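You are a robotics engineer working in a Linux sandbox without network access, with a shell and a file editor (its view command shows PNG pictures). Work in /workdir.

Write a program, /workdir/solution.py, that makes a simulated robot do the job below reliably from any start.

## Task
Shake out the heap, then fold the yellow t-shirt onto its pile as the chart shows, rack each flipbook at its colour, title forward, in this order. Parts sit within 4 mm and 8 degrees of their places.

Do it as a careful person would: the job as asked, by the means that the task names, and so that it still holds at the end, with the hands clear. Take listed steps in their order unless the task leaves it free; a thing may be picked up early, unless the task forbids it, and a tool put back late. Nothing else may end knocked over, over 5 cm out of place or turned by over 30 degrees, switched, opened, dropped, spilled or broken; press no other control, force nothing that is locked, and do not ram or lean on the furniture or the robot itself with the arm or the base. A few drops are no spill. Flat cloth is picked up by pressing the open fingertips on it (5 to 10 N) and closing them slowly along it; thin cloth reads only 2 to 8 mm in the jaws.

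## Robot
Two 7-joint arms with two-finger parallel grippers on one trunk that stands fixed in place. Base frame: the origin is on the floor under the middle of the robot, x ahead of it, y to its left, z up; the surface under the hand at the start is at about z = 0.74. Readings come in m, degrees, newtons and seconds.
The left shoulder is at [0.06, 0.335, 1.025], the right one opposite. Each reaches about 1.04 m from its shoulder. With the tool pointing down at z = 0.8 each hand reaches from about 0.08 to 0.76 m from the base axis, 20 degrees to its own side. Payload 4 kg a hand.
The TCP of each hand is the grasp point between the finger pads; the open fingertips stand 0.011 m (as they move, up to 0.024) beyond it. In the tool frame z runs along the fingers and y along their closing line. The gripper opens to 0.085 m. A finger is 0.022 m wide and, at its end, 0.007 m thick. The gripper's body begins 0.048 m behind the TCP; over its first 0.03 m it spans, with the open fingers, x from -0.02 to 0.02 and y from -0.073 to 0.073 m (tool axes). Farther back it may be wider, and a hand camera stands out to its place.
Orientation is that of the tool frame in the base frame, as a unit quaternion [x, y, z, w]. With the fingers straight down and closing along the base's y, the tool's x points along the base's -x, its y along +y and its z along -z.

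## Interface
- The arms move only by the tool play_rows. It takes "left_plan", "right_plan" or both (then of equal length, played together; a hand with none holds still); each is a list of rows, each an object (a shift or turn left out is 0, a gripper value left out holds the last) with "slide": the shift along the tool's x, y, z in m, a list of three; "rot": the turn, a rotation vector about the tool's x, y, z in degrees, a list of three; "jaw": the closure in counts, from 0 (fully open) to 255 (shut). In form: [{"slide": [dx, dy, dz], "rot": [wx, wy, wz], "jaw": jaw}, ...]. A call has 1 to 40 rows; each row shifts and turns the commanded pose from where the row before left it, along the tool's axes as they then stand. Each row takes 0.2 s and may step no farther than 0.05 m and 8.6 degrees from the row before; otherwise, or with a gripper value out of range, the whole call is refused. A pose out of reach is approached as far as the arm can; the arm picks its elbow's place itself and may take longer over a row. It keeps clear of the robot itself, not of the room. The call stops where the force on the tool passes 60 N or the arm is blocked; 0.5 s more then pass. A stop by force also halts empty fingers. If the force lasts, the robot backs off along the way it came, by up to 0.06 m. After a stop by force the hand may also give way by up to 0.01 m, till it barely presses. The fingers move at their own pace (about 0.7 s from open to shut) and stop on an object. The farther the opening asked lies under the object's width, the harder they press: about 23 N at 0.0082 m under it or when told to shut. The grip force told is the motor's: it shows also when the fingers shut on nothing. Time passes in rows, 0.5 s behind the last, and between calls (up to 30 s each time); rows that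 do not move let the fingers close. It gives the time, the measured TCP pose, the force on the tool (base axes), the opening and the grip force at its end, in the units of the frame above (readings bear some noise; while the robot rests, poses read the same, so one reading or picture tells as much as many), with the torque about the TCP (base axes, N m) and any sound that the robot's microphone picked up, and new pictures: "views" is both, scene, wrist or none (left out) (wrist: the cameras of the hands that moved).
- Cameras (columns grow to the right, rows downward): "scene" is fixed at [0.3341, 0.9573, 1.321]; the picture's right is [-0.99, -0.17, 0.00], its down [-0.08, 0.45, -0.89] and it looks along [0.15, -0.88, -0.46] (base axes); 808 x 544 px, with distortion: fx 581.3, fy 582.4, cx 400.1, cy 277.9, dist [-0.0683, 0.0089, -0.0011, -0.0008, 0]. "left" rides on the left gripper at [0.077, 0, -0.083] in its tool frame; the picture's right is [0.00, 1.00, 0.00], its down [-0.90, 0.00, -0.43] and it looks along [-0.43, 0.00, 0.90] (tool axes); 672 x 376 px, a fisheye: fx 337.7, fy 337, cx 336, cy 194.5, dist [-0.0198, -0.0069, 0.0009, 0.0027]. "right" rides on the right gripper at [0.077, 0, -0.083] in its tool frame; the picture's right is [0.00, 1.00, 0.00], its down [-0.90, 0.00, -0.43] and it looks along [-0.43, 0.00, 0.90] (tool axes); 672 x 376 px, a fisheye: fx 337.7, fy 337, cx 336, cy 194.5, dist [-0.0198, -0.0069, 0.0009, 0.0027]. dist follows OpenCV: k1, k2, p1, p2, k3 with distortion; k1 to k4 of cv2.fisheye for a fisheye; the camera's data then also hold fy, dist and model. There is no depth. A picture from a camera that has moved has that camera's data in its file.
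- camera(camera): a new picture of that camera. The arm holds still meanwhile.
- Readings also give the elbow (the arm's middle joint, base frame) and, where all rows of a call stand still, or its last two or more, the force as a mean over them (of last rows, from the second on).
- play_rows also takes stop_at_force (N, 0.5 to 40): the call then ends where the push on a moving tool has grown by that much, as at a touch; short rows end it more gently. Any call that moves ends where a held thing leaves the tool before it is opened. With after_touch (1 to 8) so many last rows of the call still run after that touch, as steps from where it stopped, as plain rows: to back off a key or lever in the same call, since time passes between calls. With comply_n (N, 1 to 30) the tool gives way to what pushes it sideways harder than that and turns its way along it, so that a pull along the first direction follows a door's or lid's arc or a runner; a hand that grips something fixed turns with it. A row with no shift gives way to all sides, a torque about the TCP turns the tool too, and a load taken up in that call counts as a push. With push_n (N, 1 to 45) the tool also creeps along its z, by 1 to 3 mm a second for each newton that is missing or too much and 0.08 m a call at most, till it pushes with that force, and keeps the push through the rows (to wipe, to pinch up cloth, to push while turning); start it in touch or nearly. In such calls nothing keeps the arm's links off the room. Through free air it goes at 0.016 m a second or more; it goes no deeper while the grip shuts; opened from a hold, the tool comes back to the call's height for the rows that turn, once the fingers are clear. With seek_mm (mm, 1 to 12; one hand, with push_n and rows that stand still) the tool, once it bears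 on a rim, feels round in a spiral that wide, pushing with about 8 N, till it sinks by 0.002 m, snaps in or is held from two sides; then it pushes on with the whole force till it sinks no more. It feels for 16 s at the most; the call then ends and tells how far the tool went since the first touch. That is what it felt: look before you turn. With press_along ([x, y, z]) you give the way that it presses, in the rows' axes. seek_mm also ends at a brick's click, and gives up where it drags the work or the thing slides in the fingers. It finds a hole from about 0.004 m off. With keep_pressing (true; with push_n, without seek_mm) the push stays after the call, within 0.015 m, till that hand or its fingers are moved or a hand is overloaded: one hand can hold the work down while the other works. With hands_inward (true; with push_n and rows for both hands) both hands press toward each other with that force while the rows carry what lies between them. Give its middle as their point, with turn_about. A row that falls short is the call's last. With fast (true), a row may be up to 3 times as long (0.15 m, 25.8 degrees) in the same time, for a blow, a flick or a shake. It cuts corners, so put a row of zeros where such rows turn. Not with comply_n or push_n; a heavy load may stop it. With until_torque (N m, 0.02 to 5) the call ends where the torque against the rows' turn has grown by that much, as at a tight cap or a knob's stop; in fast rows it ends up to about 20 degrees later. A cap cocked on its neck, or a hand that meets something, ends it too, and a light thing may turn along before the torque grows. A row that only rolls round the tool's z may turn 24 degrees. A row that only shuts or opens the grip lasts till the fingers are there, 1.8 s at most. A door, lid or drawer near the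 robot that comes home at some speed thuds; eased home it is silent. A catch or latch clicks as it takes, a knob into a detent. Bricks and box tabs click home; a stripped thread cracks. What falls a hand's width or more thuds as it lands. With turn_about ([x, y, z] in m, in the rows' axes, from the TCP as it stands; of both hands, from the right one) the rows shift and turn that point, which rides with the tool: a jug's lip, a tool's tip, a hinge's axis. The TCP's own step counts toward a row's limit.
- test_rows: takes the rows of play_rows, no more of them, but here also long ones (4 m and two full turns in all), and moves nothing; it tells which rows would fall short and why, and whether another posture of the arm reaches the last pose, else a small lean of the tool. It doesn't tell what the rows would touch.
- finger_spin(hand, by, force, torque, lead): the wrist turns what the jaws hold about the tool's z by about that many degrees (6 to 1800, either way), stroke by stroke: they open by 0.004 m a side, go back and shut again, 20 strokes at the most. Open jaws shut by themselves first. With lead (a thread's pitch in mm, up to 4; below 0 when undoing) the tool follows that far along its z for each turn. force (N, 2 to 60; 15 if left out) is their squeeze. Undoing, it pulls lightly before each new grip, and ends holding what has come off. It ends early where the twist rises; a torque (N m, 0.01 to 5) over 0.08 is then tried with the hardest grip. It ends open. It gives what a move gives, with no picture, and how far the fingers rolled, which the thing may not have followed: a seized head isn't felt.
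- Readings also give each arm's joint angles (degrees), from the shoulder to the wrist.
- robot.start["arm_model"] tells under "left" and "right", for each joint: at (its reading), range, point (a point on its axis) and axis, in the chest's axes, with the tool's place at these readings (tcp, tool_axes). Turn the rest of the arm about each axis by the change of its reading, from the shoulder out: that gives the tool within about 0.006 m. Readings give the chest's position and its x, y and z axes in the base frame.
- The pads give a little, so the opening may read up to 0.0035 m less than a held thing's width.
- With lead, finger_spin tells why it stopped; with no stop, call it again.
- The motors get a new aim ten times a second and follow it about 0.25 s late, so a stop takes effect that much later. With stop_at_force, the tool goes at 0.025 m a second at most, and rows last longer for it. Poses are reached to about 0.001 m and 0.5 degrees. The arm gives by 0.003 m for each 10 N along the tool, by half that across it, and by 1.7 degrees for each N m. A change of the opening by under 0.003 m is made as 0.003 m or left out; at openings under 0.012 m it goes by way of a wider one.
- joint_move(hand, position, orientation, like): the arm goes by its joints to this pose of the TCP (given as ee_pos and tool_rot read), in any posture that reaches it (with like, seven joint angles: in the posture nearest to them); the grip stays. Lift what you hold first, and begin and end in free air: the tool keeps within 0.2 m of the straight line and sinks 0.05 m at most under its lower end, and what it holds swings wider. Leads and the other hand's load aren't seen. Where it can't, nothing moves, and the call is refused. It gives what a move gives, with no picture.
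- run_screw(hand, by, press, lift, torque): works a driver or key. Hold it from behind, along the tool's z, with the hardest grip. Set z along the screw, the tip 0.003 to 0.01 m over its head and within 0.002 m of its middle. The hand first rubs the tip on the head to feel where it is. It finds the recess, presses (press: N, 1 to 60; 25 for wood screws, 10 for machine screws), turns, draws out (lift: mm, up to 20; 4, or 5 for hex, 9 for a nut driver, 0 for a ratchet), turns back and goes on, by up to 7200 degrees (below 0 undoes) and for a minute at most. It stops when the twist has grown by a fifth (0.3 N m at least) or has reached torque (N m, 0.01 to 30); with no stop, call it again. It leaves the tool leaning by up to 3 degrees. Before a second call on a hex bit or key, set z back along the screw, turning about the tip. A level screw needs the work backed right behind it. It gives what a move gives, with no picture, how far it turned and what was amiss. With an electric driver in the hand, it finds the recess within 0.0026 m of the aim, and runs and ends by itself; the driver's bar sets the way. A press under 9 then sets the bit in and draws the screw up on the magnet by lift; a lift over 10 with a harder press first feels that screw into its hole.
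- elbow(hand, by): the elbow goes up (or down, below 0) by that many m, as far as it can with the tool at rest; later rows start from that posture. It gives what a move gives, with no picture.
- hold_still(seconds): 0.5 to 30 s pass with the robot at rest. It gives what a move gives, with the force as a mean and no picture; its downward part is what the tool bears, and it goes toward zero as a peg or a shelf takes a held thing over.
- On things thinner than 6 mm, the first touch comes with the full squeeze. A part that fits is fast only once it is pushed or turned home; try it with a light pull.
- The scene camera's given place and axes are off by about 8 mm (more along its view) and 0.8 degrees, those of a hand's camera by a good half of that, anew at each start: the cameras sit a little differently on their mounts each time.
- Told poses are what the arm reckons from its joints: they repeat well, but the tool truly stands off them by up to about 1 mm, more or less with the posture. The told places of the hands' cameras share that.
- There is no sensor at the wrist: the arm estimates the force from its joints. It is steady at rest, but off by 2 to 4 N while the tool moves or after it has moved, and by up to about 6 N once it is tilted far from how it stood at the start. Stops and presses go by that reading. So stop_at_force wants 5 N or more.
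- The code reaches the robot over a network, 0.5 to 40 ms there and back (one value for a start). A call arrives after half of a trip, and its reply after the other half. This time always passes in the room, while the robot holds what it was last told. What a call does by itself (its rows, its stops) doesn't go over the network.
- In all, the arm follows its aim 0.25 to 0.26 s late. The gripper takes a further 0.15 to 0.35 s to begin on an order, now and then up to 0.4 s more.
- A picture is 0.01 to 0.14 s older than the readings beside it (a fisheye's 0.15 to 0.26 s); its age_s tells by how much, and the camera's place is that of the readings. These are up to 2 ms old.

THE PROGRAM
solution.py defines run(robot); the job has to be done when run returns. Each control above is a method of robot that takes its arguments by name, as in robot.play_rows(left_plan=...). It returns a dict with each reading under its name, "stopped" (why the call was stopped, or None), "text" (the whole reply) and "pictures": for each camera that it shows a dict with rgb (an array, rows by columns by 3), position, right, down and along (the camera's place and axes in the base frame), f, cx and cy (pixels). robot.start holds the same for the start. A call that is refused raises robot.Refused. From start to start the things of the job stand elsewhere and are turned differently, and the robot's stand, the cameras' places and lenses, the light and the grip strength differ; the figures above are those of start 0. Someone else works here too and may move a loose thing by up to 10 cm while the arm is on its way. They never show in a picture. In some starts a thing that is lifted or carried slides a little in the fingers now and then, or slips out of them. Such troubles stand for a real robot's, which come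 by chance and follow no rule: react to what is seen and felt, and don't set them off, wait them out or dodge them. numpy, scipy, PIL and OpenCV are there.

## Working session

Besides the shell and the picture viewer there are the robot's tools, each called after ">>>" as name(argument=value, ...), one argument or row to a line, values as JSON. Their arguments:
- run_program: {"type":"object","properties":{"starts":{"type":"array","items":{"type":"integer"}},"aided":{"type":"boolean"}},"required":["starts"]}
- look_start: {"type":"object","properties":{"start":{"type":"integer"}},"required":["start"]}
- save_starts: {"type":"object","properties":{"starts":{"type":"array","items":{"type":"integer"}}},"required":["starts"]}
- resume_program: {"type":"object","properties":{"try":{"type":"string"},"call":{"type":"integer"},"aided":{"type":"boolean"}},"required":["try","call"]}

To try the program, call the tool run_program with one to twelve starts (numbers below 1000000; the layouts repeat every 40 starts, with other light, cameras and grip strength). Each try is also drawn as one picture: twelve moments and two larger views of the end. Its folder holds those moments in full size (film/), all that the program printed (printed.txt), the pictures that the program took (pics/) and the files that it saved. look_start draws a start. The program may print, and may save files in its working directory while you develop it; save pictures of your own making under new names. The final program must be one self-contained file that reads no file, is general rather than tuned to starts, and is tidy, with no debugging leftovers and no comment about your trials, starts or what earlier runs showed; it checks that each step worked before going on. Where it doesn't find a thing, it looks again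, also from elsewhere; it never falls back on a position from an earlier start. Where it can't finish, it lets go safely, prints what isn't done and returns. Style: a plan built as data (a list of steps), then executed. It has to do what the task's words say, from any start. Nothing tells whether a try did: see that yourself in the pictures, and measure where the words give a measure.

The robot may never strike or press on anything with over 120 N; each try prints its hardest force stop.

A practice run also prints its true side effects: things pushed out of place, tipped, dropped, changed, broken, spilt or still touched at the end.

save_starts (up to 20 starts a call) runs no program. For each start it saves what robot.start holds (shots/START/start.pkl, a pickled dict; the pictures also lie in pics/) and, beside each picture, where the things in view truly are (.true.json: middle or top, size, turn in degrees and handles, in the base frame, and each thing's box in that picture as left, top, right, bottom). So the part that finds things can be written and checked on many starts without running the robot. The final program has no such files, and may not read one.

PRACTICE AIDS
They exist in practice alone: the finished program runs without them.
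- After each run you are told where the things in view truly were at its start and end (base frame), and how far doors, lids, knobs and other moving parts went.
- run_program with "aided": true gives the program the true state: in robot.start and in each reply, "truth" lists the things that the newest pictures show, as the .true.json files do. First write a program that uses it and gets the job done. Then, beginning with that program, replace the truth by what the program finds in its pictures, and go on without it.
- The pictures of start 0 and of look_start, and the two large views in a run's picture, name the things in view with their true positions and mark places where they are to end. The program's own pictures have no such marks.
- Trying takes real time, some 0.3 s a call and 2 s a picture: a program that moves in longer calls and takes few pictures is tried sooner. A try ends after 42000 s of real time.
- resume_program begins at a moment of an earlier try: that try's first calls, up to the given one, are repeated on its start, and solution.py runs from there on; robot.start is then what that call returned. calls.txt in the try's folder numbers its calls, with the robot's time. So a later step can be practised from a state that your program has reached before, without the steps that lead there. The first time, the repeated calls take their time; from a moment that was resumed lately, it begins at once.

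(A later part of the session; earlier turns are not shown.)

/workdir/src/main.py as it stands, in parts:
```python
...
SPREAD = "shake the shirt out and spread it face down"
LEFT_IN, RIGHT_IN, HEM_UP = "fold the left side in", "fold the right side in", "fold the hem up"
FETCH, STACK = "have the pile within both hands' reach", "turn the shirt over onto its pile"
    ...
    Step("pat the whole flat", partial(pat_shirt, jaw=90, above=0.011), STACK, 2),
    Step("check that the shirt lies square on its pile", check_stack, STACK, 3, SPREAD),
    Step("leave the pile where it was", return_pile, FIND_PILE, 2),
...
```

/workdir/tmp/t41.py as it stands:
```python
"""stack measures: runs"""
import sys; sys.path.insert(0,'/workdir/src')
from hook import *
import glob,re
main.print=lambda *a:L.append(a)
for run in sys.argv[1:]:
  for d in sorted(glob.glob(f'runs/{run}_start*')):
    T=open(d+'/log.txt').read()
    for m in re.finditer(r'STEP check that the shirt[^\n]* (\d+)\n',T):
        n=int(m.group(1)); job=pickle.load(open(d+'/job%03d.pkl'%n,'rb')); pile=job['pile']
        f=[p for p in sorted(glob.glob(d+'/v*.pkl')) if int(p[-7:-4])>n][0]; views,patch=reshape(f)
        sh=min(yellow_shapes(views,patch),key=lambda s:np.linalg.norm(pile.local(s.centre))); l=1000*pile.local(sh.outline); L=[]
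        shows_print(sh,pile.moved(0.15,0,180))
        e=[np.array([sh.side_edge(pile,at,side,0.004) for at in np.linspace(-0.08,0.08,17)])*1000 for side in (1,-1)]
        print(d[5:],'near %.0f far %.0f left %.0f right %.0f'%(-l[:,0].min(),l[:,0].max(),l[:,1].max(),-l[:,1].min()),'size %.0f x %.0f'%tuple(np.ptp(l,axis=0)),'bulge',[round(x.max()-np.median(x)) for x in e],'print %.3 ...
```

```bash
cd /workdir; python3 tmp/t42.py 039 2>&1 | tail -60; python3 tmp/t41.py 039 2>&1 | tail -40
```

```text
039 128  8 g(-18 20, 22 15) [ 84  84  78  62  48] g( 21 18,-19 30) [ 87  85  82  76  58] P 210 171 0.93 S 109 115 91 88
039 128  8 g(-19 20, 21 15) [ 80  81  81  69  54] g( 20 20,-20 32) [ 78  81  82  73  62] P 208 174 0.91 S 111 119 105 93
039 130 10 g(-18 20, 22 21) [ 87  88  86  76  73] g( 21 20,-19 35) [ 85  85  87  82  75] P 210 191 0.92 S 119 107 110 89
039 130 10 g(-19 20, 21 24) [ 81  84  87  82  72] g( 21 20,-19 34) [ 95  82  78  69  58] P 216 178 0.90 S 119 103 89 93
039 138 18 g(-26 20, 20 15) [ 89  83  81  68  58] g(-64 57, 10 25) [ 99  99  79  70  60] P 203 187 0.90 S 117 113 98 92
039 144 24 g(-20  9, 36 54) [ 88  88  87  66  43] g( 34 20,-20 15) [ 96  94  85  79  65] P 208 180 0.91 S 119 108 88 96
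039 159 39 g(-20 11, 20 22) [ 99  83  81  68  52] g( 20 20,-20 15) [ 84  86  81  71  57] P 202 177 0.88 S 111 105 102 90
039 159 39 g(-18 14, 22 26) [ 88  89  84  70  57] g( 22 20,-18 15) [ 89  89  86  79  67] P 212 178 0.92 S 119 100 96 93
039 180 20 g(-19 20, 21 30) [ 91  86  82  67  52] g(-48 40, 10 25) [ 91  83  74  67  58] P 205 174 0.92 S 112 108 85 113
039 189 29 g(-20 20, 20 15) [ 83  84  82  66  55] g( 20 20,-28 48) [ 91  93  92  87  78] P 206 184 0.90 S 112 121 125 102
039 189 29 g(-20 20, 20 15) [ 77  80  79  67  57] g( 18 20,-30 46) [ 83  86  72  61  47] P 210 166 0.92 S 120 124 95 84
039 191 31 g(-18 20, 22 32) [ 87  86  82  64  42] g(-45 40, 11 25) [ 92  86  78  71  59] P 213 170 0.90 S 118 100 94 98
039 191 31 g(-19 20, 21 34) [ 86  90  87  70  57] g(-45 40, 11 25) [ 99  88  76  69  54] P 207 179 0.89 S 118 108 90 107
039 197 37 g( 70 46, -9 25) [101  79  72  64  52] g( 38 20,-19 15) [ 80  81  80  74  58] P 206 174 0.90 S 111 112 94 84
039 197 37 g( 71 49,-11 25) [ 98  79  72  64  54] g( 41 20,-21 15) [ 81  78  76  64  51] P 204 180 0.85 S 109 113 96 102
039 211 11 g(-21 20, 19 15) [ 84  85  85  68  47] g( 18 17,-22 32) [ 83  84  81  76  65] P 216 175 0.87 S 117 102 91 93
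039 211 11 g(-22 20, 18 15) [ 93  91  82  68  55] g( 18 20,-22 34) [ 88  86  76  65  57] P 205 179 0.92 S 111 112 100 95
039 214 14 g(-17 20, 23 36) [ 82  84  80  67  57] g( 22 20,-18 35) [ 97  98  97  93  79] P 203 183 0.91 S 115 104 99 89
039 214 14 g(-17 20, 23 37) [101  97  89  71  57] g( 23 20,-17 35) [ 87  91  85  74  64] P 202 184 0.94 S 108 118 100 90
039 226 26 g(-20 20, 20 35) [ 88  83  74  60  48] g( 19 20,-21 35) [ 89  89  81  69  49] P 201 174 0.95 S 107 114 89 93
039 226 26 g(-17 20, 23 36) [ 88  85  80  66  49] g( 22 20,-18 37) [ 89  88  80  72  57] P 206 176 0.94 S 111 114 93 99
039_start128 near 109 far 115 left 91 right 88 size 224 x 179 bulge [2, 2] print 0.066
039_start128 near 111 far 119 left 105 right 93 size 230 x 198 bulge [7, 5] print 0.078
039_start130 near 119 far 107 left 110 right 89 size 226 x 199 bulge [8, 2] print 0.067
039_start130 near 119 far 103 left 89 right 93 size 222 x 182 bulge [3, 5] print 0.064
039_start138 near 117 far 113 left 98 right 92 size 230 x 190 bulge [10, 2] print 0.072
039_start144 near 119 far 108 left 88 right 96 size 227 x 184 bulge [5, 6] print 0.047
039_start159 near 111 far 105 left 102 right 90 size 216 x 192 bulge [12, 4] print 0.075
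039_start159 near 119 far 100 left 96 right 93 size 219 x 189 bulge [2, 3] print 0.069
039_start180 near 112 far 108 left 85 right 113 size 220 x 198 bulge [2, 11] print 0.067
039_start189 near 112 far 121 left 125 right 102 size 233 x 227 bulge [9, 5] print 0.059
039_start189 near 120 far 124 left 95 right 84 size 244 x 179 bulge [2, 1] print 0.058
039_start191 near 118 far 100 left 94 right 98 size 218 x 192 bulge [10, 9] print 0.057
039_start191 near 118 far 108 left 90 right 107 size 226 x 197 bulge [7, 10] print 0.074
039_start197 near 111 far 112 left 94 right 84 size 223 x 178 bulge [7, 1] print 0.053
039_start197 near 109 far 113 left 96 right 102 size 222 x 198 bulge [12, 9] print 0.061
039_start211 near 117 far 102 left 91 right 93 size 219 x 184 bulge [5, 3] print 0.074
039_start211 near 111 far 112 left 100 right 95 size 223 x 195 bulge [9, 3] print 0.080
039_start214 near 115 far 104 left 99 right 89 size 219 x 188 bulge [2, 3] print 0.047
039_start214 near 108 far 118 left 100 right 90 size 226 x 190 bulge [6, 0] print 0.063
039_start226 near 107 far 114 left 89 right 93 size 221 x 182 bulge [1, 5] print 0.058
039_start226 near 111 far 114 left 93 right 99 size 225 x 192 bulge [2, 7] print 0.048
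```

```bash
cd /workdir; for s in 128 130 138 144 159 180 189 191 197 211 214 226; do echo "== $s"; grep -E "^STEP (shake|fold the left|check that)|^lay |^hem miss|^Trouble|print share|flat\?" runs/039_start$s/log.txt | cut -c1-110 | awk '{printf "%s | ", $0} END {print ""}' | sed -e 's/shake the shirt out and spread it face down/SPREAD/g; s/check that the shirt lies square on its pile/CHECK/g; s/fold the left side in/LEFT/g' | cut -c1-1500; done; cat tmp/t48.py
```

```text
== 128
STEP SPREAD 47 | hem miss 0.036643000062071066 49.84180501124771 | lay 0 0.2 miss 0.0072 [0.002 0.   ] [0.402 0.104] [ 0.2407 -0.0094] | hem miss 0.006580373682093613 -6.1581949887522915 | flat? 0.2988279126232591 [-0.015  0.004] [0.16 0.16] [0.161 0.16  0.    0.   ] [ 0.3761 -0.1037  0.    ] -4.69 | hem miss 0.00525169484840691 -0.1581949887522919 | flat? 0.442333686260184 [0.025 0.025] [0.199 0.205] [0.163 0.16  0.161 0.16 ] [ 0.2829 -0.1092  0.    ] 2.9293 | print share [np.float64(0.0), np.float64(0.0)] | STEP LEFT 112 | STEP CHECK 191 | Trouble at 'CHECK': forced refold | STEP SPREAD 196 | lay 0 0.165 miss 0.0462 [0.034 0.04 ] [0.312 0.02 ] [ 0.1583 -0.0206] | hem miss 0.011903881523045843 -28.158194988752292 | flat? 0.24930265591266215 [-0.046  0.051] [0.164 0.17 ] [-0.096  0.13   0.     0.   ] [ 0.3325 -0.0819  0.     | hem miss 0.029542987444827126 1.841805011247708 | lay 0 0.224 miss 0.0281 [0.011 0.086] [0.372 0.064] [0.2041 0.0011] | lay 1 0.182 miss 0.008 [0.001 0.004] [0.366 0.116] [ 0.2006 -0.0003] | hem miss 0.008005670906917877 -10.158194988752292 | flat? 0.3019069415294129 [-0.007  0.005] [0.155 0.156] [0.161 0.162 0.    0.   ] [ 0.3328 -0.0869  0.    ] -7. | hem miss 0.006973209232805514 -0.1581949887522919 | flat? 0.4338629616585445 [0.028 0.022] [0.195 0.197] [0.161 0.161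 0.163 0.161] [ 0.2925 -0.0992  0.    ] 0.101 | print share [np.float64(0.0), np.float64(0.0)] | STEP LEFT 330 | STEP CHECK 409 | 
== 130
STEP SPREAD 47 | hem miss 0.034342813518023804 50.08960614471312 | lay 0 0.201 miss 0.0078 [0.    0.001] [0.398 0.11 ] [ 0.2379 -0.0038] | hem miss 0.00657345014324215 -3.9103938552868756 | flat? 0.3055985747584942 [-0.012  0.003] [0.161 0.16 ] [0.161 0.161 0.    0.   ] [ 0.4224 -0.0623  0.    ] -3. | hem miss 0.005252398103754365 2.0896061447131244 | flat? 0.4343441836177357 [0.024 0.026] [0.206 0.2  ] [0.161 0.158 0.158 0.159] [ 0.3454 -0.0699  0.    ] 2.320 | print share [np.float64(0.0), np.float64(0.0)] | STEP LEFT 112 | STEP CHECK 191 | Trouble at 'CHECK': forced refold | STEP SPREAD 196 | lay 0 0.17 miss 0.0367 [0.085 0.075] [0.3   0.004] [0.1424 0.0012] | hem miss 0.011762144313855858 -35.91039385528688 | flat? 0.31459717699405093 [-0.015  0.14 ] [0.155 0.131] [ 0.117  0.17  -0.087  0.103] [0.3694 0.0495 0.    ] - | hem miss 0.017770919487097907 -3.9103938552868756 | lay 0 0.189 miss 0.0391 [0.001 0.003] [0.258 0.122] [0.1446 0.0088] | hem miss 0.029711931479295486 -1.9103938552868756 | lay 0 0.229 miss 0.0253 [0.005 0.084] [0.378 0.11 ] [0.221  0.0032] | lay 1 0.198 miss 0.0082 [0.004 0.005] [ 0.366 -0.016] [0.2162 0.0189] | hem miss 0.0075058960841046145 0.08960614471312449 | flat? 0.2932424879547089 [-0.005  0.003] [0.158 0.159] [0.161 0.161 0.    0.   ] [ 0.4066 -0.0491  0.    ] 2.0 | hem miss 0.0045526516052338765 0.08960614471312449 | flat? 0.43045866875878275 [0.03  0.026] [0.199 0.192] [0.157 0.159 0.158 0.158] [ 0.3534 -0.0537  0.    ] 1.16 | print share [np.
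== 138
STEP SPREAD 44 | hem miss 0.034843389450960195 29.834696875278595 | lay 0 0.199 miss 0.0081 [0.001 0.001] [0.384 0.1  ] [ 0.2368 -0.0026] | hem miss 0.006249051249487897 -2.165303124721404 | flat? 0.2860333581513315 [-0.009 -0.003] [0.16 0.16] [0.16 0.16 0.   0.  ] [ 0.4276 -0.3612  0.    ] -0.377977 | hem miss 0.004908223410425438 -0.16530312472140427 | flat? 0.4291650702826574 [0.025 0.023] [0.195 0.209] [0.161 0.159 0.159 0.159] [ 0.3428 -0.345   0.    ] -0.10 | print share [np.float64(0.0), np.float64(0.0)] | STEP LEFT 109 | STEP CHECK 198 | Trouble at 'CHECK': forced refold | STEP SPREAD 203 | lay 0 0.18 miss 0.0448 [0.077 0.074] [0.282 0.028] [ 0.1398 -0.0001] | hem miss 0.01645736773882977 -32.165303124721405 | lay 0 0.196 miss 0.0284 [0.04  0.077] [0.37  0.032] [ 0.1862 -0.0051] | lay 1 0.17 miss 0.0102 [0.006 0.018] [0.356 0.1  ] [ 0.2007 -0.0041] | hem miss 0.004589939282240912 -10.165303124721405 | flat? 0.2990327003457638 [-0.011  0.022] [0.146 0.172] [0.156 0.157 0.    0.   ] [ 0.375  -0.3323  0.    ] -9. | hem miss 0.002833357121723914 -2.165303124721404 | flat? 0.4332261953602612 [0.029 0.026] [0.192 0.201] [0.157 0.158 0.158 0.157] [ 0.3409 -0.3291  0.    ] -1.88 | print share [np.float64(0.04846995756086665), np.float64(0.04660859206313752)] | lay 0 0.174 miss 0.026 [0.015 0.078] [0.338 0.086] [ 0.1814 -0.0019] | lay 1 0.178 miss 0.0146 [0.002 0.035] [0.366 0.074] [ 0.2066 -0.0228] | lay 2 0.178 miss 0.0161 [0.023 0.042] [0.37  0.046] [ 0.2039 -0.0231] | lay 
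== 144
STEP SPREAD 50 | hem miss 0.035863004793513814 49.706961568496205 | lay 0 0.206 miss 0.0094 [0.004 0.002] [0.4   0.108] [ 0.2307 -0.0061] | hem miss 0.006616538753453836 -6.293038431503797 | flat? 0.3005717965550406 [-0.018  0.007] [0.159 0.159] [0.16 0.16 0.   0.  ] [0.3185 0.2576 0.    ] -5.1990901 | hem miss 0.005290383953876642 1.7069615684962025 | flat? 0.4318235716414045 [0.025 0.025] [0.211 0.197] [0.16  0.16  0.16  0.158] [0.2391 0.2622 0.    ] 0.356635 | print share [np.float64(0.0), np.float64(0.0)] | STEP LEFT 115 | STEP CHECK 195 | Trouble at 'CHECK': forced refold | STEP SPREAD 200 | lay 0 0.169 miss 0.0388 [0.091 0.067] [0.314 0.012] [ 0.1604 -0.0024] | hem miss 0.017631107538979972 45.706961568496205 | lay 0 0.219 miss 0.0238 [0.001 0.08 ] [0.342 0.098] [0.189 0.018] | lay 1 0.191 miss 0.0082 [0.021 0.004] [0.368 0.062] [0.2167 0.0025] | lay 2 0.177 miss 0.0097 [0.022 0.004] [0.372 0.042] [0.2143 0.0006] | lay 3 0.178 miss 0.0092 [0.003 0.003] [0.37  0.126] [0.2031 0.0131] | hem miss 0.00821513977085851 -8.293038431503797 | flat? 0.31195624804221367 [-0.01   0.013] [0.161 0.16 ] [0.163 0.163 0.107 0.078] [0.2752 0.2962 0.    ] -7.51 | hem miss 0.0034552881404552776 -0.29303843150379755 | flat? 0.4333531369125234 [0.026 0.026] [0.192 0.188] [0.159 0.157 0.156 0.157] [0.2401 0.2664 0.    ] -0.34470 | print share [np.float64(0.05971260516715062), np.float64(0.06767924949743132)] | lay 0 0.187 miss 0.0332 [0.039 0.088] [0.344 0.044] [ 0.176  -0.0084] | lay 1 0.165 
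== 159
STEP SPREAD 44 | hem miss 0.034921449738153865 42.0052159042027 | lay 0 0.208 miss 0.0113 [0.    0.001] [0.402 0.106] [ 0.24   -0.0142] | hem miss 0.006960713368075159 -5.994784095797299 | flat? 0.2955718529824387 [-0.012  0.004] [0.162 0.161] [0.161 0.16  0.    0.   ] [0.3239 0.0661 0.    ] -5.328 | hem miss 0.006548735988740425 2.0052159042027005 | flat? 0.4309795493361586 [0.026 0.026] [0.199 0.205] [0.163 0.16  0.16  0.162] [0.2458 0.0679 0.    ] 0.440829 | print share [np.float64(0.0), np.float64(0.0)] | STEP LEFT 109 | STEP CHECK 189 | Trouble at 'CHECK': forced refold | STEP SPREAD 194 | lay 0 0.185 miss 0.0351 [0.049 0.073] [0.316 0.018] [ 0.1608 -0.0079] | hem miss 0.01683176734417178 -25.9947840957973 | lay 0 0.139 miss 0.0565 [0.144 0.026] [ 0.314 -0.18 ] [ 0.148  -0.0651] | hem miss 0.03744518980848466 36.0052159042027 | lay 0 0.208 miss 0.0342 [0.084 0.03 ] [ 0.304 -0.044] [0.1652 0.0142] | hem miss 0.009338498888607187 -45.9947840957973 | flat? 0.3765567409891152 [ 0.163 -0.033] [0.111 0.072] [0.114 0.086 0.034 0.118] [0.3932 0.2423 0.    ] -90.48 | hem miss 0.010500237518643832 2.0052159042027005 | flat? 0.4027784378902719 [0.033 0.039] [0.2   0.134] [0.152 0.161 0.161 0.158] [0.2929 0.0055 0.    ] 8.621477 | hem miss 0.020349693695614554 0.005215904202700525 | lay 0 0.21 miss 0.0369 [0.056 0.08 ] [0.348 0.006] [ 0.1923 -0.0068] | lay 1 0.155 miss 0.0187 [0.012 0.039] [0.304 0.06 ] [0.1879 0.006 ] | hem miss 0.012518532844300288 6.005215904202701 | flat? 0.3443
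== 180
STEP SPREAD 44 | hem miss 0.04285550083393045 50.20482449590343 | lay 0 0.186 miss 0.0095 [0.007 0.001] [0.402 0.106] [ 0.2423 -0.0096] | hem miss 0.006152000189029557 -3.795175504096568 | flat? 0.30634069358322563 [-0.018  0.01 ] [0.158 0.16 ] [0.159 0.16  0.    0.   ] [ 0.5214 -0.1496  0.    ] -4 | hem miss 0.003981609763855457 0.20482449590343207 | flat? 0.4366044769596116 [0.024 0.023] [0.207 0.194] [0.162 0.159 0.159 0.159] [ 0.443  -0.1509  0.    ] 1.977 | print share [np.float64(0.0), np.float64(0.0)] | STEP LEFT 109 | STEP CHECK 188 | Trouble at 'CHECK': forced refold | STEP SPREAD 193 | lay 0 0.183 miss 0.0413 [0.076 0.069] [0.298 0.07 ] [ 0.1518 -0.0043] | hem miss 0.014247950803352883 -49.79517550409657 | lay 0 0.222 miss 0.0247 [0.003 0.088] [0.352 0.086] [0.1975 0.003 ] | lay 1 0.192 miss 0.0088 [0.01  0.002] [ 0.36  -0.124] [0.2189 0.0004] | hem miss 0.008049694440725074 0.20482449590343207 | flat? 0.2807775991185511 [-0.013 -0.001] [0.161 0.16 ] [0.162 0.16  0.    0.   ] [ 0.5169 -0.1547  0.    ] -0. | hem miss 0.005604442068752453 -5.795175504096568 | flat? 0.43436024303389853 [0.028 0.027] [0.198 0.204] [0.159 0.16  0.16  0.159] [ 0.462 -0.103  0.   ] -8.1803 | print share [np.float64(0.05316059861514407), np.float64(0.04914004914004914)] | lay 0 0.185 miss 0.0268 [0.006 0.091] [0.352 0.086] [ 0.1921 -0.0231] | lay 1 0.182 miss 0.021 [0.009 0.044] [0.346 0.064] [ 0.1893 -0.023 ] | lay 2 0.174 miss 0.0711 [0.061 0.124] [0.32  0.036] [0.1454 0.0278] | lay 3 0.1
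== 189
STEP SPREAD 47 | hem miss 0.03482058940302519 49.44837999920442 | lay 0 0.199 miss 0.0093 [0.002 0.002] [0.392 0.11 ] [ 0.2382 -0.0058] | hem miss 0.006601133098270826 -2.551620000795581 | flat? 0.29691268265099835 [-0.011  0.007] [0.161 0.16 ] [0.16 0.16 0.   0.  ] [ 0.4194 -0.167   0.    ] -2.360 | hem miss 0.003317519612150005 -0.5516200007955813 | flat? 0.4319490449264655 [0.025 0.023] [0.205 0.207] [0.159 0.159 0.158 0.158] [ 0.3387 -0.1584  0.    ] 0.866 | print share [np.float64(0.0), np.float64(0.0)] | STEP LEFT 112 | STEP CHECK 191 | Trouble at 'CHECK': forced refold | STEP SPREAD 196 | lay 0 0.164 miss 0.0528 [0.016 0.009] [0.286 0.058] [ 0.1392 -0.0034] | hem miss 0.020303531642608324 49.44837999920442 | lay 0 0.212 miss 0.0275 [0.009 0.081] [0.382 0.058] [0.2108 0.0031] | lay 1 0.185 miss 0.0077 [0.005 0.007] [0.366 0.11 ] [ 0.2016 -0.0023] | hem miss 0.00477936011111126 -10.551620000795582 | flat? 0.2969023282533191 [-0.007  0.   ] [0.157 0.157] [0.157 0.159 0.    0.   ] [ 0.385  -0.1535  0.    ] -6. | hem miss 0.003909198298148427 -0.5516200007955813 | flat? 0.428250451245746 [0.028 0.022] [0.204 0.19 ] [0.156 0.156 0.158 0.158] [ 0.3417 -0.1624  0.    ] -0.238 | print share [np.float64(0.0), np.float64(0.0)] | STEP LEFT 316 | STEP CHECK 395 | 
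== 191
STEP SPREAD 47 | hem miss 0.0339679549236704 34.1030808184937 | lay 0 0.202 miss 0.0072 [0.001 0.002] [0.404 0.086] [ 0.238  -0.0127] | hem miss 0.004977286908949373 -7.896919181506301 | flat? 0.2994974026895008 [-0.018  0.013] [0.16  0.161] [0.159 0.159 0.    0.   ] [ 0.5202 -0.1095  0.    ] -8. | hem miss 0.002809617920532344 2.1030808184936993 | flat? 0.43120346055691067 [0.028 0.024] [0.2 0.2] [0.156 0.157 0.157 0.156] [ 0.4411 -0.1103  0.    ] 2.314269 | print share [np.float64(0.0), np.float64(0.0)] | STEP LEFT 118 | STEP CHECK 197 | Trouble at 'CHECK': forced refold | STEP SPREAD 202 | lay 0 0.118 miss 0.048 [0.071 0.09 ] [0.318 0.038] [0.1563 0.0131] | hem miss 0.012767962832060803 -43.8969191815063 | flat? 0.3085306846923992 [0.078 0.168] [0.164 0.104] [0.11  0.155 0.    0.   ] [0.5039 0.0366 0.    ] -64.3812 | hem miss 0.014330848895679446 -1.8969191815063007 | lay 0 0.186 miss 0.0351 [0.106 0.082] [0.282 0.044] [0.1388 0.0248] | hem miss 0.0166967320868618 -37.8969191815063 | lay 0 0.129 miss 0.0525 [0.102 0.015] [ 0.27  -0.108] [ 0.1349 -0.0348] | hem miss 0.026335898829051258 38.1030808184937 | lay 0 0.181 miss 0.025 [0.059 0.039] [0.246 0.08 ] [0.1288 0.0263] | hem miss 0.03312471411438311 38.1030808184937 | lay 0 0.22 miss 0.0271 [0.003 0.08 ] [0.352 0.092] [0.2019 0.0231] | lay 1 0.187 miss 0.0091 [0.006 0.016] [0.374 0.072] [0.2225 0.012 ] | hem miss 0.007732760361243424 -3.8969191815063007 | flat? 0.3009788494954121 [-0.002 -0.004] [0.155 0.157] [0.16  0.161
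== 197
STEP SPREAD 46 | hem miss 0.03526882258013582 49.91727268551144 | lay 0 0.206 miss 0.0078 [0.003 0.001] [0.38  0.072] [ 0.2277 -0.0012] | hem miss 0.006879476310832632 -4.082727314488559 | flat? 0.29221214996959033 [-0.016  0.009] [0.159 0.159] [0.161 0.16  0.    0.   ] [0.3163 0.3497 0.    ] -2.56 | hem miss 0.0051675000043832735 1.9172726855114408 | flat? 0.43150707003786565 [0.025 0.025] [0.201 0.203] [0.159 0.158 0.159 0.158] [0.2438 0.3451 0.    ] 1.65586 | print share [np.float64(0.0), np.float64(0.0)] | STEP LEFT 112 | STEP CHECK 192 | Trouble at 'CHECK': forced refold | STEP SPREAD 197 | lay 0 0.172 miss 0.047 [0.043 0.063] [ 0.296 -0.052] [ 0.1511 -0.0114] | hem miss 0.01870598947144501 15.91727268551144 | lay 0 0.217 miss 0.0223 [0.004 0.085] [0.332 0.104] [0.195  0.0331] | lay 1 0.201 miss 0.0087 [0.009 0.002] [0.364 0.086] [0.2164 0.0193] | hem miss 0.007163152290717783 -0.08272731448855919 | flat? 0.2992949971464601 [-0.004  0.003] [0.156 0.158] [0.16  0.162 0.    0.   ] [0.3034 0.3602 0.    ] 2.9642 | hem miss 0.005443470443974521 -0.08272731448855919 | flat? 0.43177402341587245 [0.024 0.024] [0.199 0.204] [0.158 0.158 0.16  0.159] [0.2457 0.3648 0.    ] -0.9552 | print share [np.float64(0.0), np.float64(0.0)] | STEP LEFT 312 | STEP CHECK 392 | 
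== 211
STEP SPREAD 47 | hem miss 0.03513864266136533 47.73494766621236 | lay 0 0.202 miss 0.0452 [0.011 0.135] [0.404 0.118] [0.2075 0.0473] | lay 1 0.213 miss 0.0201 [0.    0.079] [0.372 0.108] [0.2197 0.0026] | lay 2 0.202 miss 0.0108 [0.025 0.018] [ 0.37  -0.106] [0.2162 0.0092] | lay 3 0.176 miss 0.0057 [0.006 0.018] [0.372 0.07 ] [0.2171 0.0156] | hem miss 0.007615259099983707 -4.265052333787635 | flat? 0.29920864446935375 [ 0.003 -0.001] [0.152 0.148] [0.144 0.144 0.    0.   ] [ 0.36   -0.1033  0.    ] 2. | hem miss 0.003965306280623036 -2.265052333787635 | flat? 0.4357002157705698 [0.028 0.028] [0.193 0.196] [0.154 0.154 0.154 0.154] [ 0.2839 -0.1089  0.    ] -0.20 | print share [np.float64(0.0), np.float64(0.0)] | STEP LEFT 160 | STEP CHECK 239 | Trouble at 'CHECK': forced refold | STEP SPREAD 244 | lay 0 0.184 miss 0.0564 [0.022 0.005] [0.258 0.06 ] [ 0.1443 -0.0223] | hem miss 0.02125518168668196 39.73494766621236 | lay 0 0.221 miss 0.0266 [0.006 0.089] [0.406 0.086] [0.227  0.0007] | lay 1 0.202 miss 0.008 [0.01  0.002] [ 0.378 -0.16 ] [0.2299 0.0041] | hem miss 0.005315367973502589 1.734947666212365 | flat? 0.2889512463540125 [-0.013  0.009] [0.159 0.159] [0.157 0.157 0.    0.   ] [ 0.3647 -0.1054  0.    ] 0.1 | hem miss 0.005312560915309258 -0.265052333787635 | flat? 0.4221591362351736 [0.03  0.022] [0.183 0.204] [0.161 0.16  0.159 0.16 ] [ 0.302 -0.096  0.   ] -2.25339 | print share [np.float64(0.0), np.float64(0.0)] | STEP LEFT 358 | STEP CHECK 437 | 
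== 214
STEP SPREAD 44 | hem miss 0.03811916681247369 49.97111354631834 | lay 0 0.204 miss 0.0093 [0.004 0.001] [0.416 0.096] [ 0.239  -0.0096] | hem miss 0.004818293037357188 -10.02888645368166 | flat? 0.3066628078485836 [-0.013  0.001] [0.159 0.16 ] [0.158 0.159 0.    0.   ] [0.471  0.0086 0.    ] -8.175 | hem miss 0.005460956834239266 1.9711135463183411 | flat? 0.43187113458462906 [0.025 0.029] [0.212 0.195] [0.161 0.16  0.161 0.16 ] [ 0.3934 -0.0056  0.    ] 3.07 | print share [np.float64(0.0), np.float64(0.0)] | STEP LEFT 109 | STEP CHECK 189 | Trouble at 'CHECK': forced refold | STEP SPREAD 194 | lay 0 0.193 miss 0.0442 [0.062 0.071] [0.284 0.032] [ 0.1515 -0.0105] | hem miss 0.016658108538250078 -24.028886453681658 | lay 0 0.211 miss 0.0267 [0.001 0.084] [0.354 0.076] [ 0.1894 -0.0061] | lay 1 0.18 miss 0.0077 [0.005 0.001] [0.358 0.116] [ 0.2037 -0.009 ] | hem miss 0.005600025514476381 -6.028886453681658 | flat? 0.29827838600499706 [-0.012  0.014] [0.161 0.161] [0.158 0.16  0.    0.   ] [0.436  0.0074 0.    ] -7.17 | hem miss 0.004662308291484668 -0.028886453681658864 | flat? 0.43715646128266616 [0.027 0.025] [0.202 0.206] [0.159 0.16  0.159 0.159] [0.3923 0.0166 0.    ] 1.15914 | print share [np.float64(0.041843496388950935), np.float64(0.048395502940957486)] | lay 0 0.18 miss 0.0289 [0.013 0.084] [0.348 0.048] [ 0.1794 -0.0114] | lay 1 0.169 miss 0.0278 [0.025 0.099] [0.328 0.058] [ 0.1702 -0.0082] | lay 2 0.166 miss 0.0452 [0.07  0.095] [0.264 0.062] [0.1283 0.0367] | hem 
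== 226
STEP SPREAD 47 | hem miss 0.03498881468567026 28.153883835993348 | lay 0 0.209 miss 0.01 [0.003 0.004] [0.38  0.068] [ 0.2316 -0.0035] | hem miss 0.006819016948103004 -3.846116164006651 | flat? 0.2875398127172836 [-0.006  0.009] [0.16  0.161] [0.16  0.159 0.    0.   ] [ 0.472  -0.0142  0.    ] -3. | hem miss 0.0045656278720527885 0.15388383599334937 | flat? 0.4309080459197578 [0.023 0.027] [0.207 0.199] [0.161 0.16  0.16  0.158] [ 0.3938 -0.0025  0.    ] 0.509 | print share [np.float64(0.0), np.float64(0.0)] | STEP LEFT 112 | STEP CHECK 192 | Trouble at 'CHECK': forced refold | STEP SPREAD 197 | lay 0 0.168 miss 0.0458 [0.09  0.064] [0.29 0.01] [ 0.144  -0.0091] | hem miss 0.01593740629116115 50.15388383599335 | lay 0 0.214 miss 0.0308 [0.033 0.077] [0.34  0.088] [0.1879 0.0062] | lay 1 0.178 miss 0.0085 [0.005 0.002] [0.352 0.062] [0.2029 0.0005] | hem miss 0.006495293455415085 -5.84611616400665 | flat? 0.2933610687473919 [-0.013  0.013] [0.16  0.161] [0.16 0.16 0.   0.  ] [ 0.4383 -0.0045  0.    ] -6.2508 | hem miss 0.0055579300437729705 -1.8461161640066506 | flat? 0.43041265626751457 [0.032 0.024] [0.184 0.205] [0.159 0.16  0.161 0.159] [0.4001 0.011  0.    ] -2.1587 | print share [np.float64(0.022559749832477105), np.float64(0.01816692725783635)] | lay 0 0.188 miss 0.0344 [0.062 0.088] [0.338 0.072] [0.1799 0.0083] | lay 1 0.17 miss 0.0288 [0.034 0.101] [0.336 0.078] [ 0.1759 -0.0001] | lay 2 0.174 miss 0.0497 [0.104 0.082] [ 0.24  -0.028] [0.1269 0.0379] | hem miss 0.018
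"""run:start -> sequence of shapes in the spreading rounds after the first stack"""
import sys,glob,re,pickle,numpy as np,cv2,os
sys.path.insert(0,'/workdir/src')
import hook, main
ims=[]; cols=int(sys.argv[1])
for a in sys.argv[2:]:
    run,s,*r=a.split(':'); lo=int(r[0]) if r else 0; hi=int(r[1]) if len(r)>1 else 9999
    d=f'/workdir/runs/{run}_start{s}/'
    L=open(d+'log.txt').read().split('\n')
    work=pickle.load(open(sorted(glob.glob(d+'job*.pkl'))[2],'rb'))['work']
    pos={}; ev=[]; last=None
    for i,l in enumerate(L):
        m=re.match(r'(\d+) (\w+) (\w*) (\S+)',l)
        if not m: continue
        n=int(m[1])
        if not lo<=n<=hi: continue
        if m[2]=='camera' and os.path.exists(d+'v%03d.pkl'%n) and ('glance' in l or 'find_shirt' in l):
            if ev and ev[-1]['f'] and 'find_shirt' in l and not ev[-1]['g']: ev.pop()
            ev.append(dict(n=n,f='find_shirt' in l,g=[],t=float(re.search(r' t (\S+)',l)[1])))
        if ev and ('jaws<pinch<lay_by' in l or re.search(r'play_rows  press_and_pinch<pinch<shake',l)):
            for k in (1,2):
                mm=re.match(r'\s+([lr]) \[(.*?)\] F',L[i+k])
                if mm: ev[-1]['g'].append((mm[1],np.array(mm[2].split(),float)))
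    for e in ev:
        vs,p=hook.reshape(d+'v%03d.pkl'%e['n'])
        P=main.Patch(work.moved(0.25),0.28,0.32,0.745,0.003)
        acc=np.zeros(P.points.shape,np.float32); got=np.zeros(P.points.shape[:2],bool)
        for v in vs:
            c,seen=v.sample(P.points); put=~got&(seen|(v is vs[-1])); acc[put]=c[put]; got|=seen
        im=np.clip(acc,0,255).astype(np.uint8)[::-1,::-1].copy()
        for h,q in e['g']:
            a_,l_=P.frame.local(q); cv2.circle(im,(int(im.shape[1]/2-l_/0.003),int(im.shape[0]/2-a_/0.003)),4,(255,0,0) if h=='r' else (0,0,255),2)
        cv2.putText(im,f"{s}@{e['n']}{'F' if e['f'] else ''} {e['t']:.0f}",(3,12),0,0.4,(255,0,0) if e['f'] else (0,0,255),1); ims.append(im)
    while len(ims)%cols: ims.append(ims[-1]*0)
cv2.imwrite('/workdir/tmp/m.png',np.vstack([np.hstack(ims[i:i+cols]) for i in range(0,len(ims),cols)])[:,:,::-1])
print(len(ims))
```

```bash
cd /workdir; python3 tmp/t48.py 10 039:138:290:700 039:180:280:700; cp tmp/m.png tmp/m1.png; python3 tmp/t48.py 10 039:214:290:600 039:226:290:620; cp tmp/m.png tmp/m2.png; cat src/parts/50_findshirt.py
```

```text
40
40
# ---------------------------------------------------------------- finding the shirt and the pile

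class Shape:
    """The outline of a piece of yellow cloth, seen from above."""

    def __init__(self, patch, mask, views=()):
        self.patch, self.mask, self.views = patch, mask, views
        contours = cv2.findContours(mask.astype(np.uint8), cv2.RETR_EXTERNAL, cv2.CHAIN_APPROX_NONE)[0]
        columns, rows = max(contours, key=len)[:, 0].T
        self.outline = patch.point(rows, columns)
        self.inside = patch.points[mask]
        self.centre = self.inside.mean(0)
        self.area = mask.sum() * patch.pitch ** 2

    def side_edge(self, frame, ahead, side, band=0.01):
        """How far the cloth reaches to one side of the frame's axis, that far along it."""
        local = frame.local(self.outline)
        across = side * local[np.abs(local[:, 0] - ahead) < band, 1]
        return across.max() if len(across) else 0.0

    def end_edge(self, frame, left, end, band=0.01):
        """How far along the frame's axis the cloth's far (+1) or near (-1) end lies."""
        local = frame.local(self.outline)
        along = end * local[np.abs(local[:, 1] - left) < band, 0]
        return end * along.max() if len(along) else 0.0

    def straightened(self, frame, stations):
        """The frame moved onto the line midway between the cloth's sides at these stations."""
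        middles = [(self.side_edge(frame, at, 1, 0.004) - self.side_edge(frame, at, -1, 0.004)) / 2 for at in stations]
        slope, offset = np.polyfit(stations, middles, 1)
        return frame.moved(0.0, offset, np.degrees(np.arctan(slope)))

    def long_axis(self, way):
        """The frame in the middle of the convex hull, along its length and roughly this way."""
        hull = cv2.convexHull(cv2.findNonZero(self.mask.astype(np.uint8)))
        inside = self.patch.points[cv2.fillConvexPoly(np.zeros(self.mask.shape, np.uint8), hull, 1) > 0]
        axis = np.linalg.eigh(np.cov(inside[:, :2].T))[1][:, 1]
        return Frame(inside.mean(0), heading_of(axis * np.sign(axis @ way)))

    def farthest(self, point, near=None):
        """The outline's farthest spot from a point; with `near`, of its part about that place."""
        part = self.outline if near is None else self.outline[np.linalg.norm(self.outline - near, axis=1) < 0.1]
        return part[np.linalg.norm((part - point)[:, :2], axis=1).argmax()]

    def nearest(self, point):
        return self.inside[np.linalg.norm((self.inside - point)[:, :2], axis=1).argmin()]

    def inset(self, tip, by):
        """A point that far into the cloth from a tip of its outline."""
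        near = self.inside[np.linalg.norm((self.inside - tip)[:, :2], axis=1) < 0.05]
        return at_height(tip + by * unit(at_height(near.mean(0) - tip, 0.0)), TABLE)


def yellow_shapes(views, patch):
    """The pieces of cloth that the views agree on, largest first."""
    shown, denied = np.zeros((2, *patch.points.shape[:2]), bool)
    for view in views:
        colours, seen = view.sample(patch.points)
        tint, light = tint_of(cv2.GaussianBlur(colours, (0, 0), 0.7)), colours.sum(-1)
        seen &= light > 70
        plain = seen & (tint < 0.7)
        if plain.any():
            wood = np.median(tint[plain & (light >= np.percentile(light[plain], 60))])
            glare = np.clip((colours[..., 1] - 215) / 40, 0, 1)
            yellow = tint > np.maximum(wood + 0.38 - 0.25 * glare, 0.43)
            shown |= seen & yellow
            denied |= seen & ~yellow
    labels, count = ndimage.label(ndimage.binary_opening(shown & ~denied, np.ones((3, 3))))
    masks = [ndimage.binary_fill_holes(labels == label) for label in range(1, count + 1)
             if np.sum(labels == label) * patch.pitch ** 2 > 0.011]
    return sorted((Shape(patch, mask, views) for mask in masks), key=lambda shape: -shape.area)


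def on_grey(shape):
    """The share of a shape's surroundings that is grey board."""
    ring = ndimage.binary_dilation(shape.mask, iterations=7) & ~ndimage.binary_dilation(shape.mask, iterations=2)
    colours, seen = shape.views[0].sample(shape.patch.points)
    grey = (tint_of(colours) < 0.15) & (colours.sum(-1) < 560)
    return np.sum(grey & ring & seen) / max(1, np.sum(ring & seen))


def box_of(shape, heading):
    """The frame, length and width of the smallest rectangle round a shape, turned near `heading`."""
    boxes = []
    for by in np.arange(-30, 30.1, 0.5):
        frame = Frame(shape.centre, heading + by)
        local = frame.local(shape.outline)
        low, high = local.min(0), local.max(0)
        boxes.append((frame.moved(*(low + high) / 2), *(high - low)))
    return min(boxes, key=lambda box: box[1] * box[2])


def fit_hem(shape, headings, depth):
    """How badly a flat, free hem end fits at best, and the frame in its middle that points out of the shirt."""
    fits = []
    for heading in headings:
        frame = Frame(shape.centre, heading)
        ahead, left = frame.local(shape.outline).T
        front = np.median(ahead[ahead > ahead.max() - 0.025])
        end = ahead > front - depth
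        middle, half = (left[end].max() + left[end].min()) / 2, np.ptp(left[end]) / 2
        miss = np.minimum(np.abs(ahead[end] - front), np.abs(np.abs(left[end] - middle) - BODY_HALF))
        fits.append((np.sqrt(np.mean(miss ** 2)) + 0.3 * abs(half - BODY_HALF), frame.moved(front, middle)))
    return min(fits, key=lambda fit: fit[0])


def through_collar(shape, frame):
    """The shirt's frame, turned about its hem to start midway between the collar's tips where both show."""
    local = frame.local(shape.outline)
    parts = [local[np.abs(side * local[:, 1] - COLLAR_HALF) < 0.032] for side in (1, -1)]
    if not all(len(part) for part in parts):
        return frame
    left, right = (part[part[:, 0] < part[:, 0].min() + 0.003].mean(0) for part in parts)
    middle = frame.point(*(left + right) / 2)
    plausible = np.linalg.norm(left - right - (0.0, 2 * COLLAR_HALF)) < 0.018 and abs(left[0]) < 0.04
    return Frame(middle, heading_of(frame.point(SHIRT_LONG) - middle)) if plausible else frame


def shows_print(shape, frame):
    """Whether the drawing on the shirt's front shows, given the frame at its collar."""
    patch = Patch(frame.moved(0.165), 0.06, 0.055, shape.patch.z, 0.001)
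    shares = []
    for view in shape.views:
        colours, seen = view.sample(patch.points)
        light = cv2.GaussianBlur(colours[..., :2].sum(-1), (0, 0), 0.8)
        lines = light < 0.86 * cv2.morphologyEx(light, cv2.MORPH_CLOSE, np.ones((7, 7), np.uint8))
        shares.append(np.sum(lines & seen) / max(1, seen.sum()))
    print("print share", shares)
    return max(shares) > 0.006


def flat_frame(shape, hem):
    """The frame from the collar toward the hem, if the whole body lies flat and both sleeves are out."""
    frame = shape.straightened(hem.moved(-SHIRT_LONG), np.linspace(0.25, 0.39, 8))
    collar = np.mean([shape.end_edge(frame, side * 0.05, -1, 0.02) for side in (1, -1)])
    frame = frame.moved(collar)
    length = shape.end_edge(frame, 0.0, 1, 0.1)
    shoulders = [shape.end_edge(frame, side * 0.11, -1) for side in (1, -1)]
    sleeves = [shape.side_edge(frame, 0.13, side, 0.04) for side in (1, -1)]
    waist = [shape.side_edge(frame, at, side) for at in (0.25, 0.32) for side in (1, -1)]
    print("flat?", length, np.round(shoulders, 3), np.round(sleeves, 3), np.round(waist, 3), frame.origin, frame.heading)
    whole = abs(length - SHIRT_LONG) < 0.022 and max(shoulders) < 0.06 and min(sleeves) > BODY_HALF + 0.01
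    return frame if whole and np.ptp(waist) < 0.025 else None
```

View /workdir/tmp/m1.png

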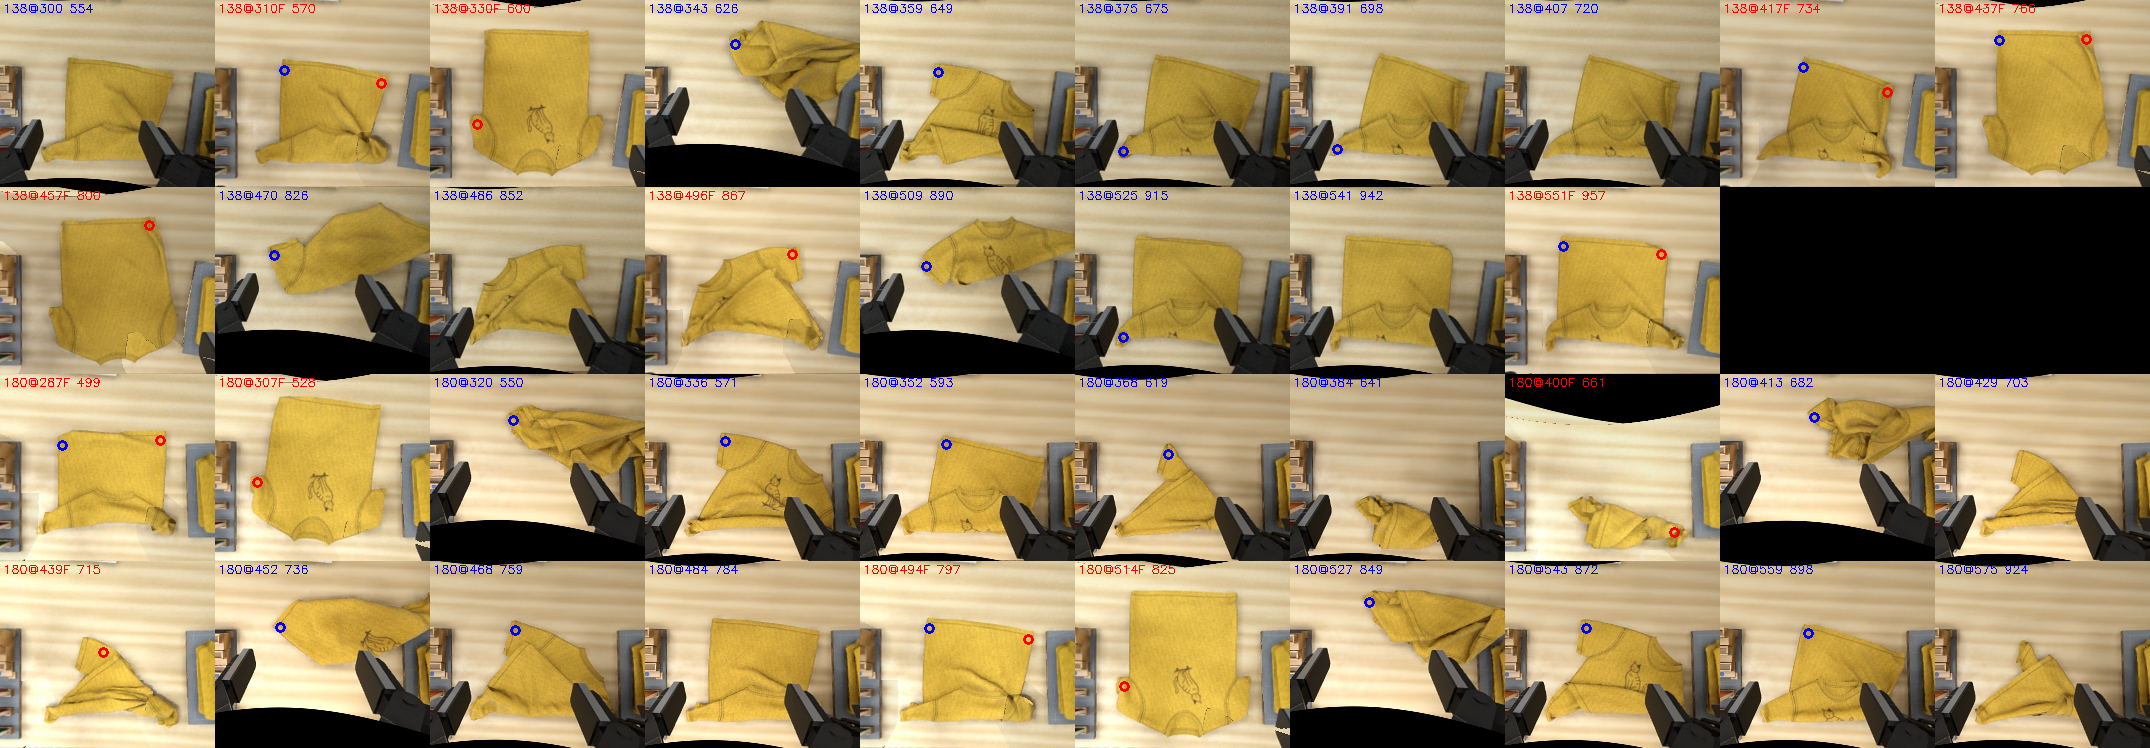

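View /workdir/tmp/m2.png

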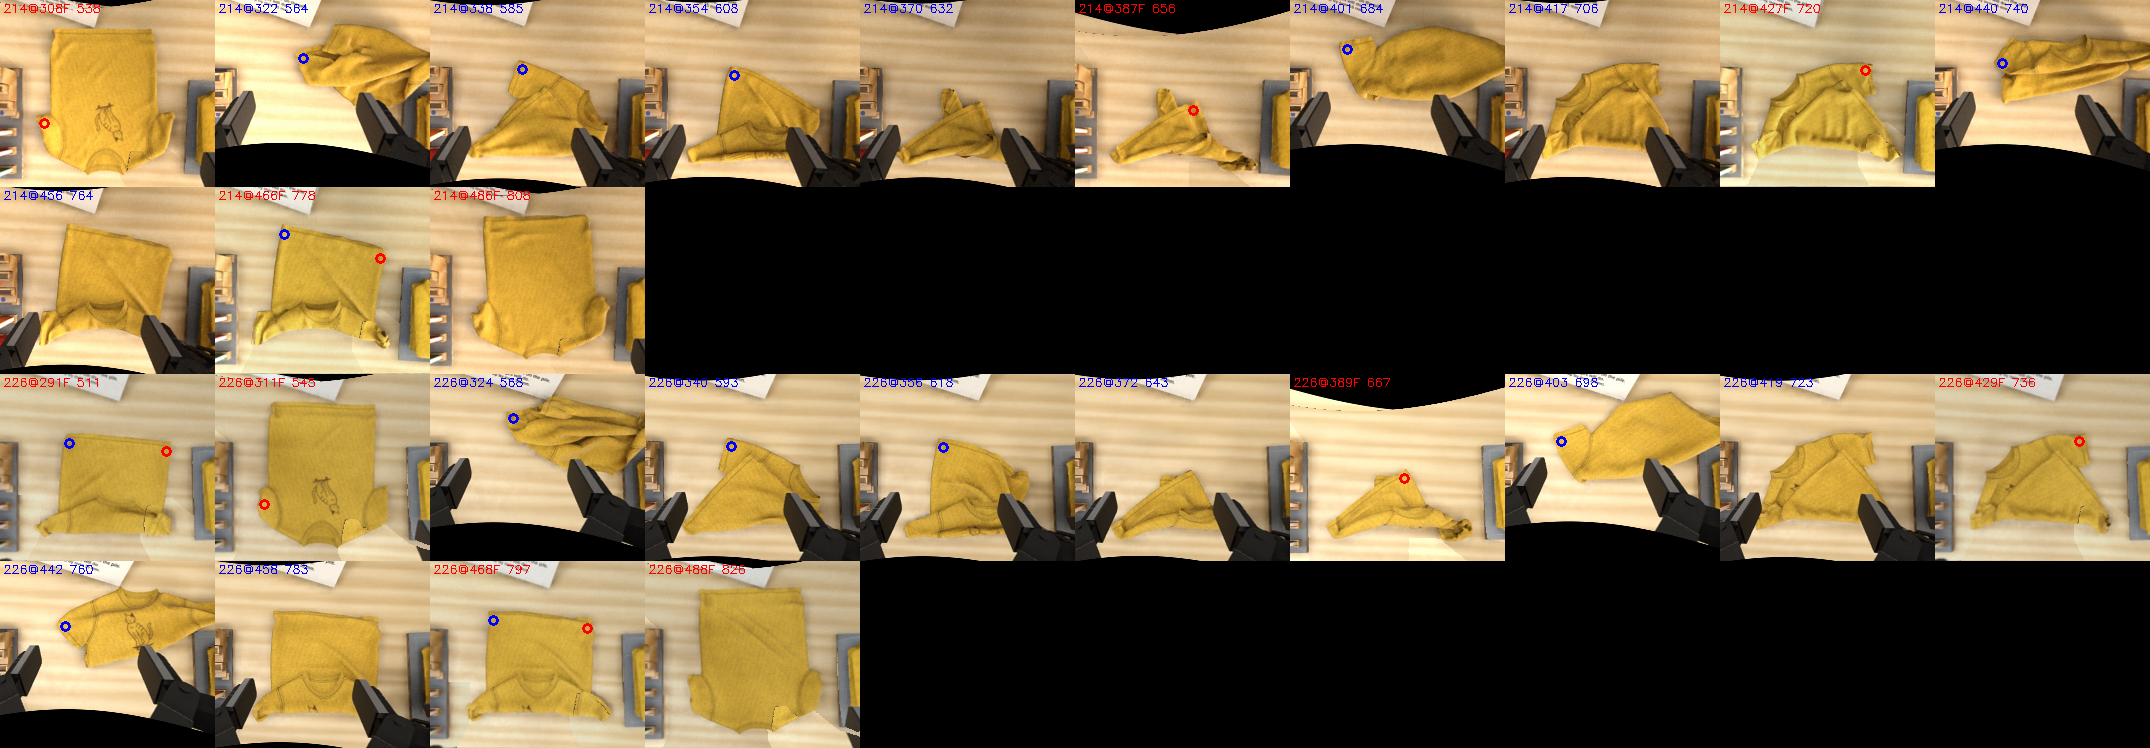

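```bash
cd /workdir; cat tmp/t33.py | head -40; python3 tmp/t44.py 039:189:0 039:180:0 039:130:0 039:189:1 2>&1 | tail -3
```

```text
"""final stacks in the pile's frame, with the packet before: run starts"""
import sys; sys.path.insert(0,'/workdir/src')
from hook import *
import glob
run=sys.argv[1]; starts=sys.argv[2].split(','); rows=[[],[]]
def enh(im):
    g=im.mean(2); im=im+1.5*(g-cv2.GaussianBlur(g,(0,0),4))[...,None]
    return np.clip(im*min(1,215/np.percentile(im[...,0],70)),0,255).astype(np.uint8)[::-1,::-1].copy()
for s in starts:
    d=f'runs/{run}_start{s}'; job=pickle.load(open(sorted(glob.glob(d+'/job*.pkl'))[-1],'rb'))
    fs=sorted(glob.glob(d+'/v*.pkl'))
    views,patch=reshape(fs[-2]); sh=yellow_shapes(views,patch)[0]
    im=enh(views[0].sample(Patch(Frame(sh.centre,job['shirt'].heading+180),0.135,0.115,patch.z,0.00095).points)[0]); cv2.putText(im,s,(3,14),0,0.5,(255,0,0),1); rows[0].append(im)
    views,patch=reshape(fs[-1])
    im=enh(views[0].sample(Patch(job['pile'],0.135,0.115,patch.z,0.00095).points)[0])
    h,w=im.shape[:2]; a,b=0.1095/0.00095,0.091/0.00095
    cv2.rectangle(im,(int(w/2-b),int(h/2-a)),(int(w/2+b),int(h/2+a)),(0,0,255),1); rows[1].append(im)
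n=int(sys.argv[3]) if len(sys.argv)>3 else len(starts); ims=[]
blank=np.zeros_like(rows[0][0])
for i in range(0,len(starts),n):
    for r in rows: ims+=(r[i:i+n]+[blank]*n)[:n]
show('tmp/m.png',ims,n,flip=False)
```

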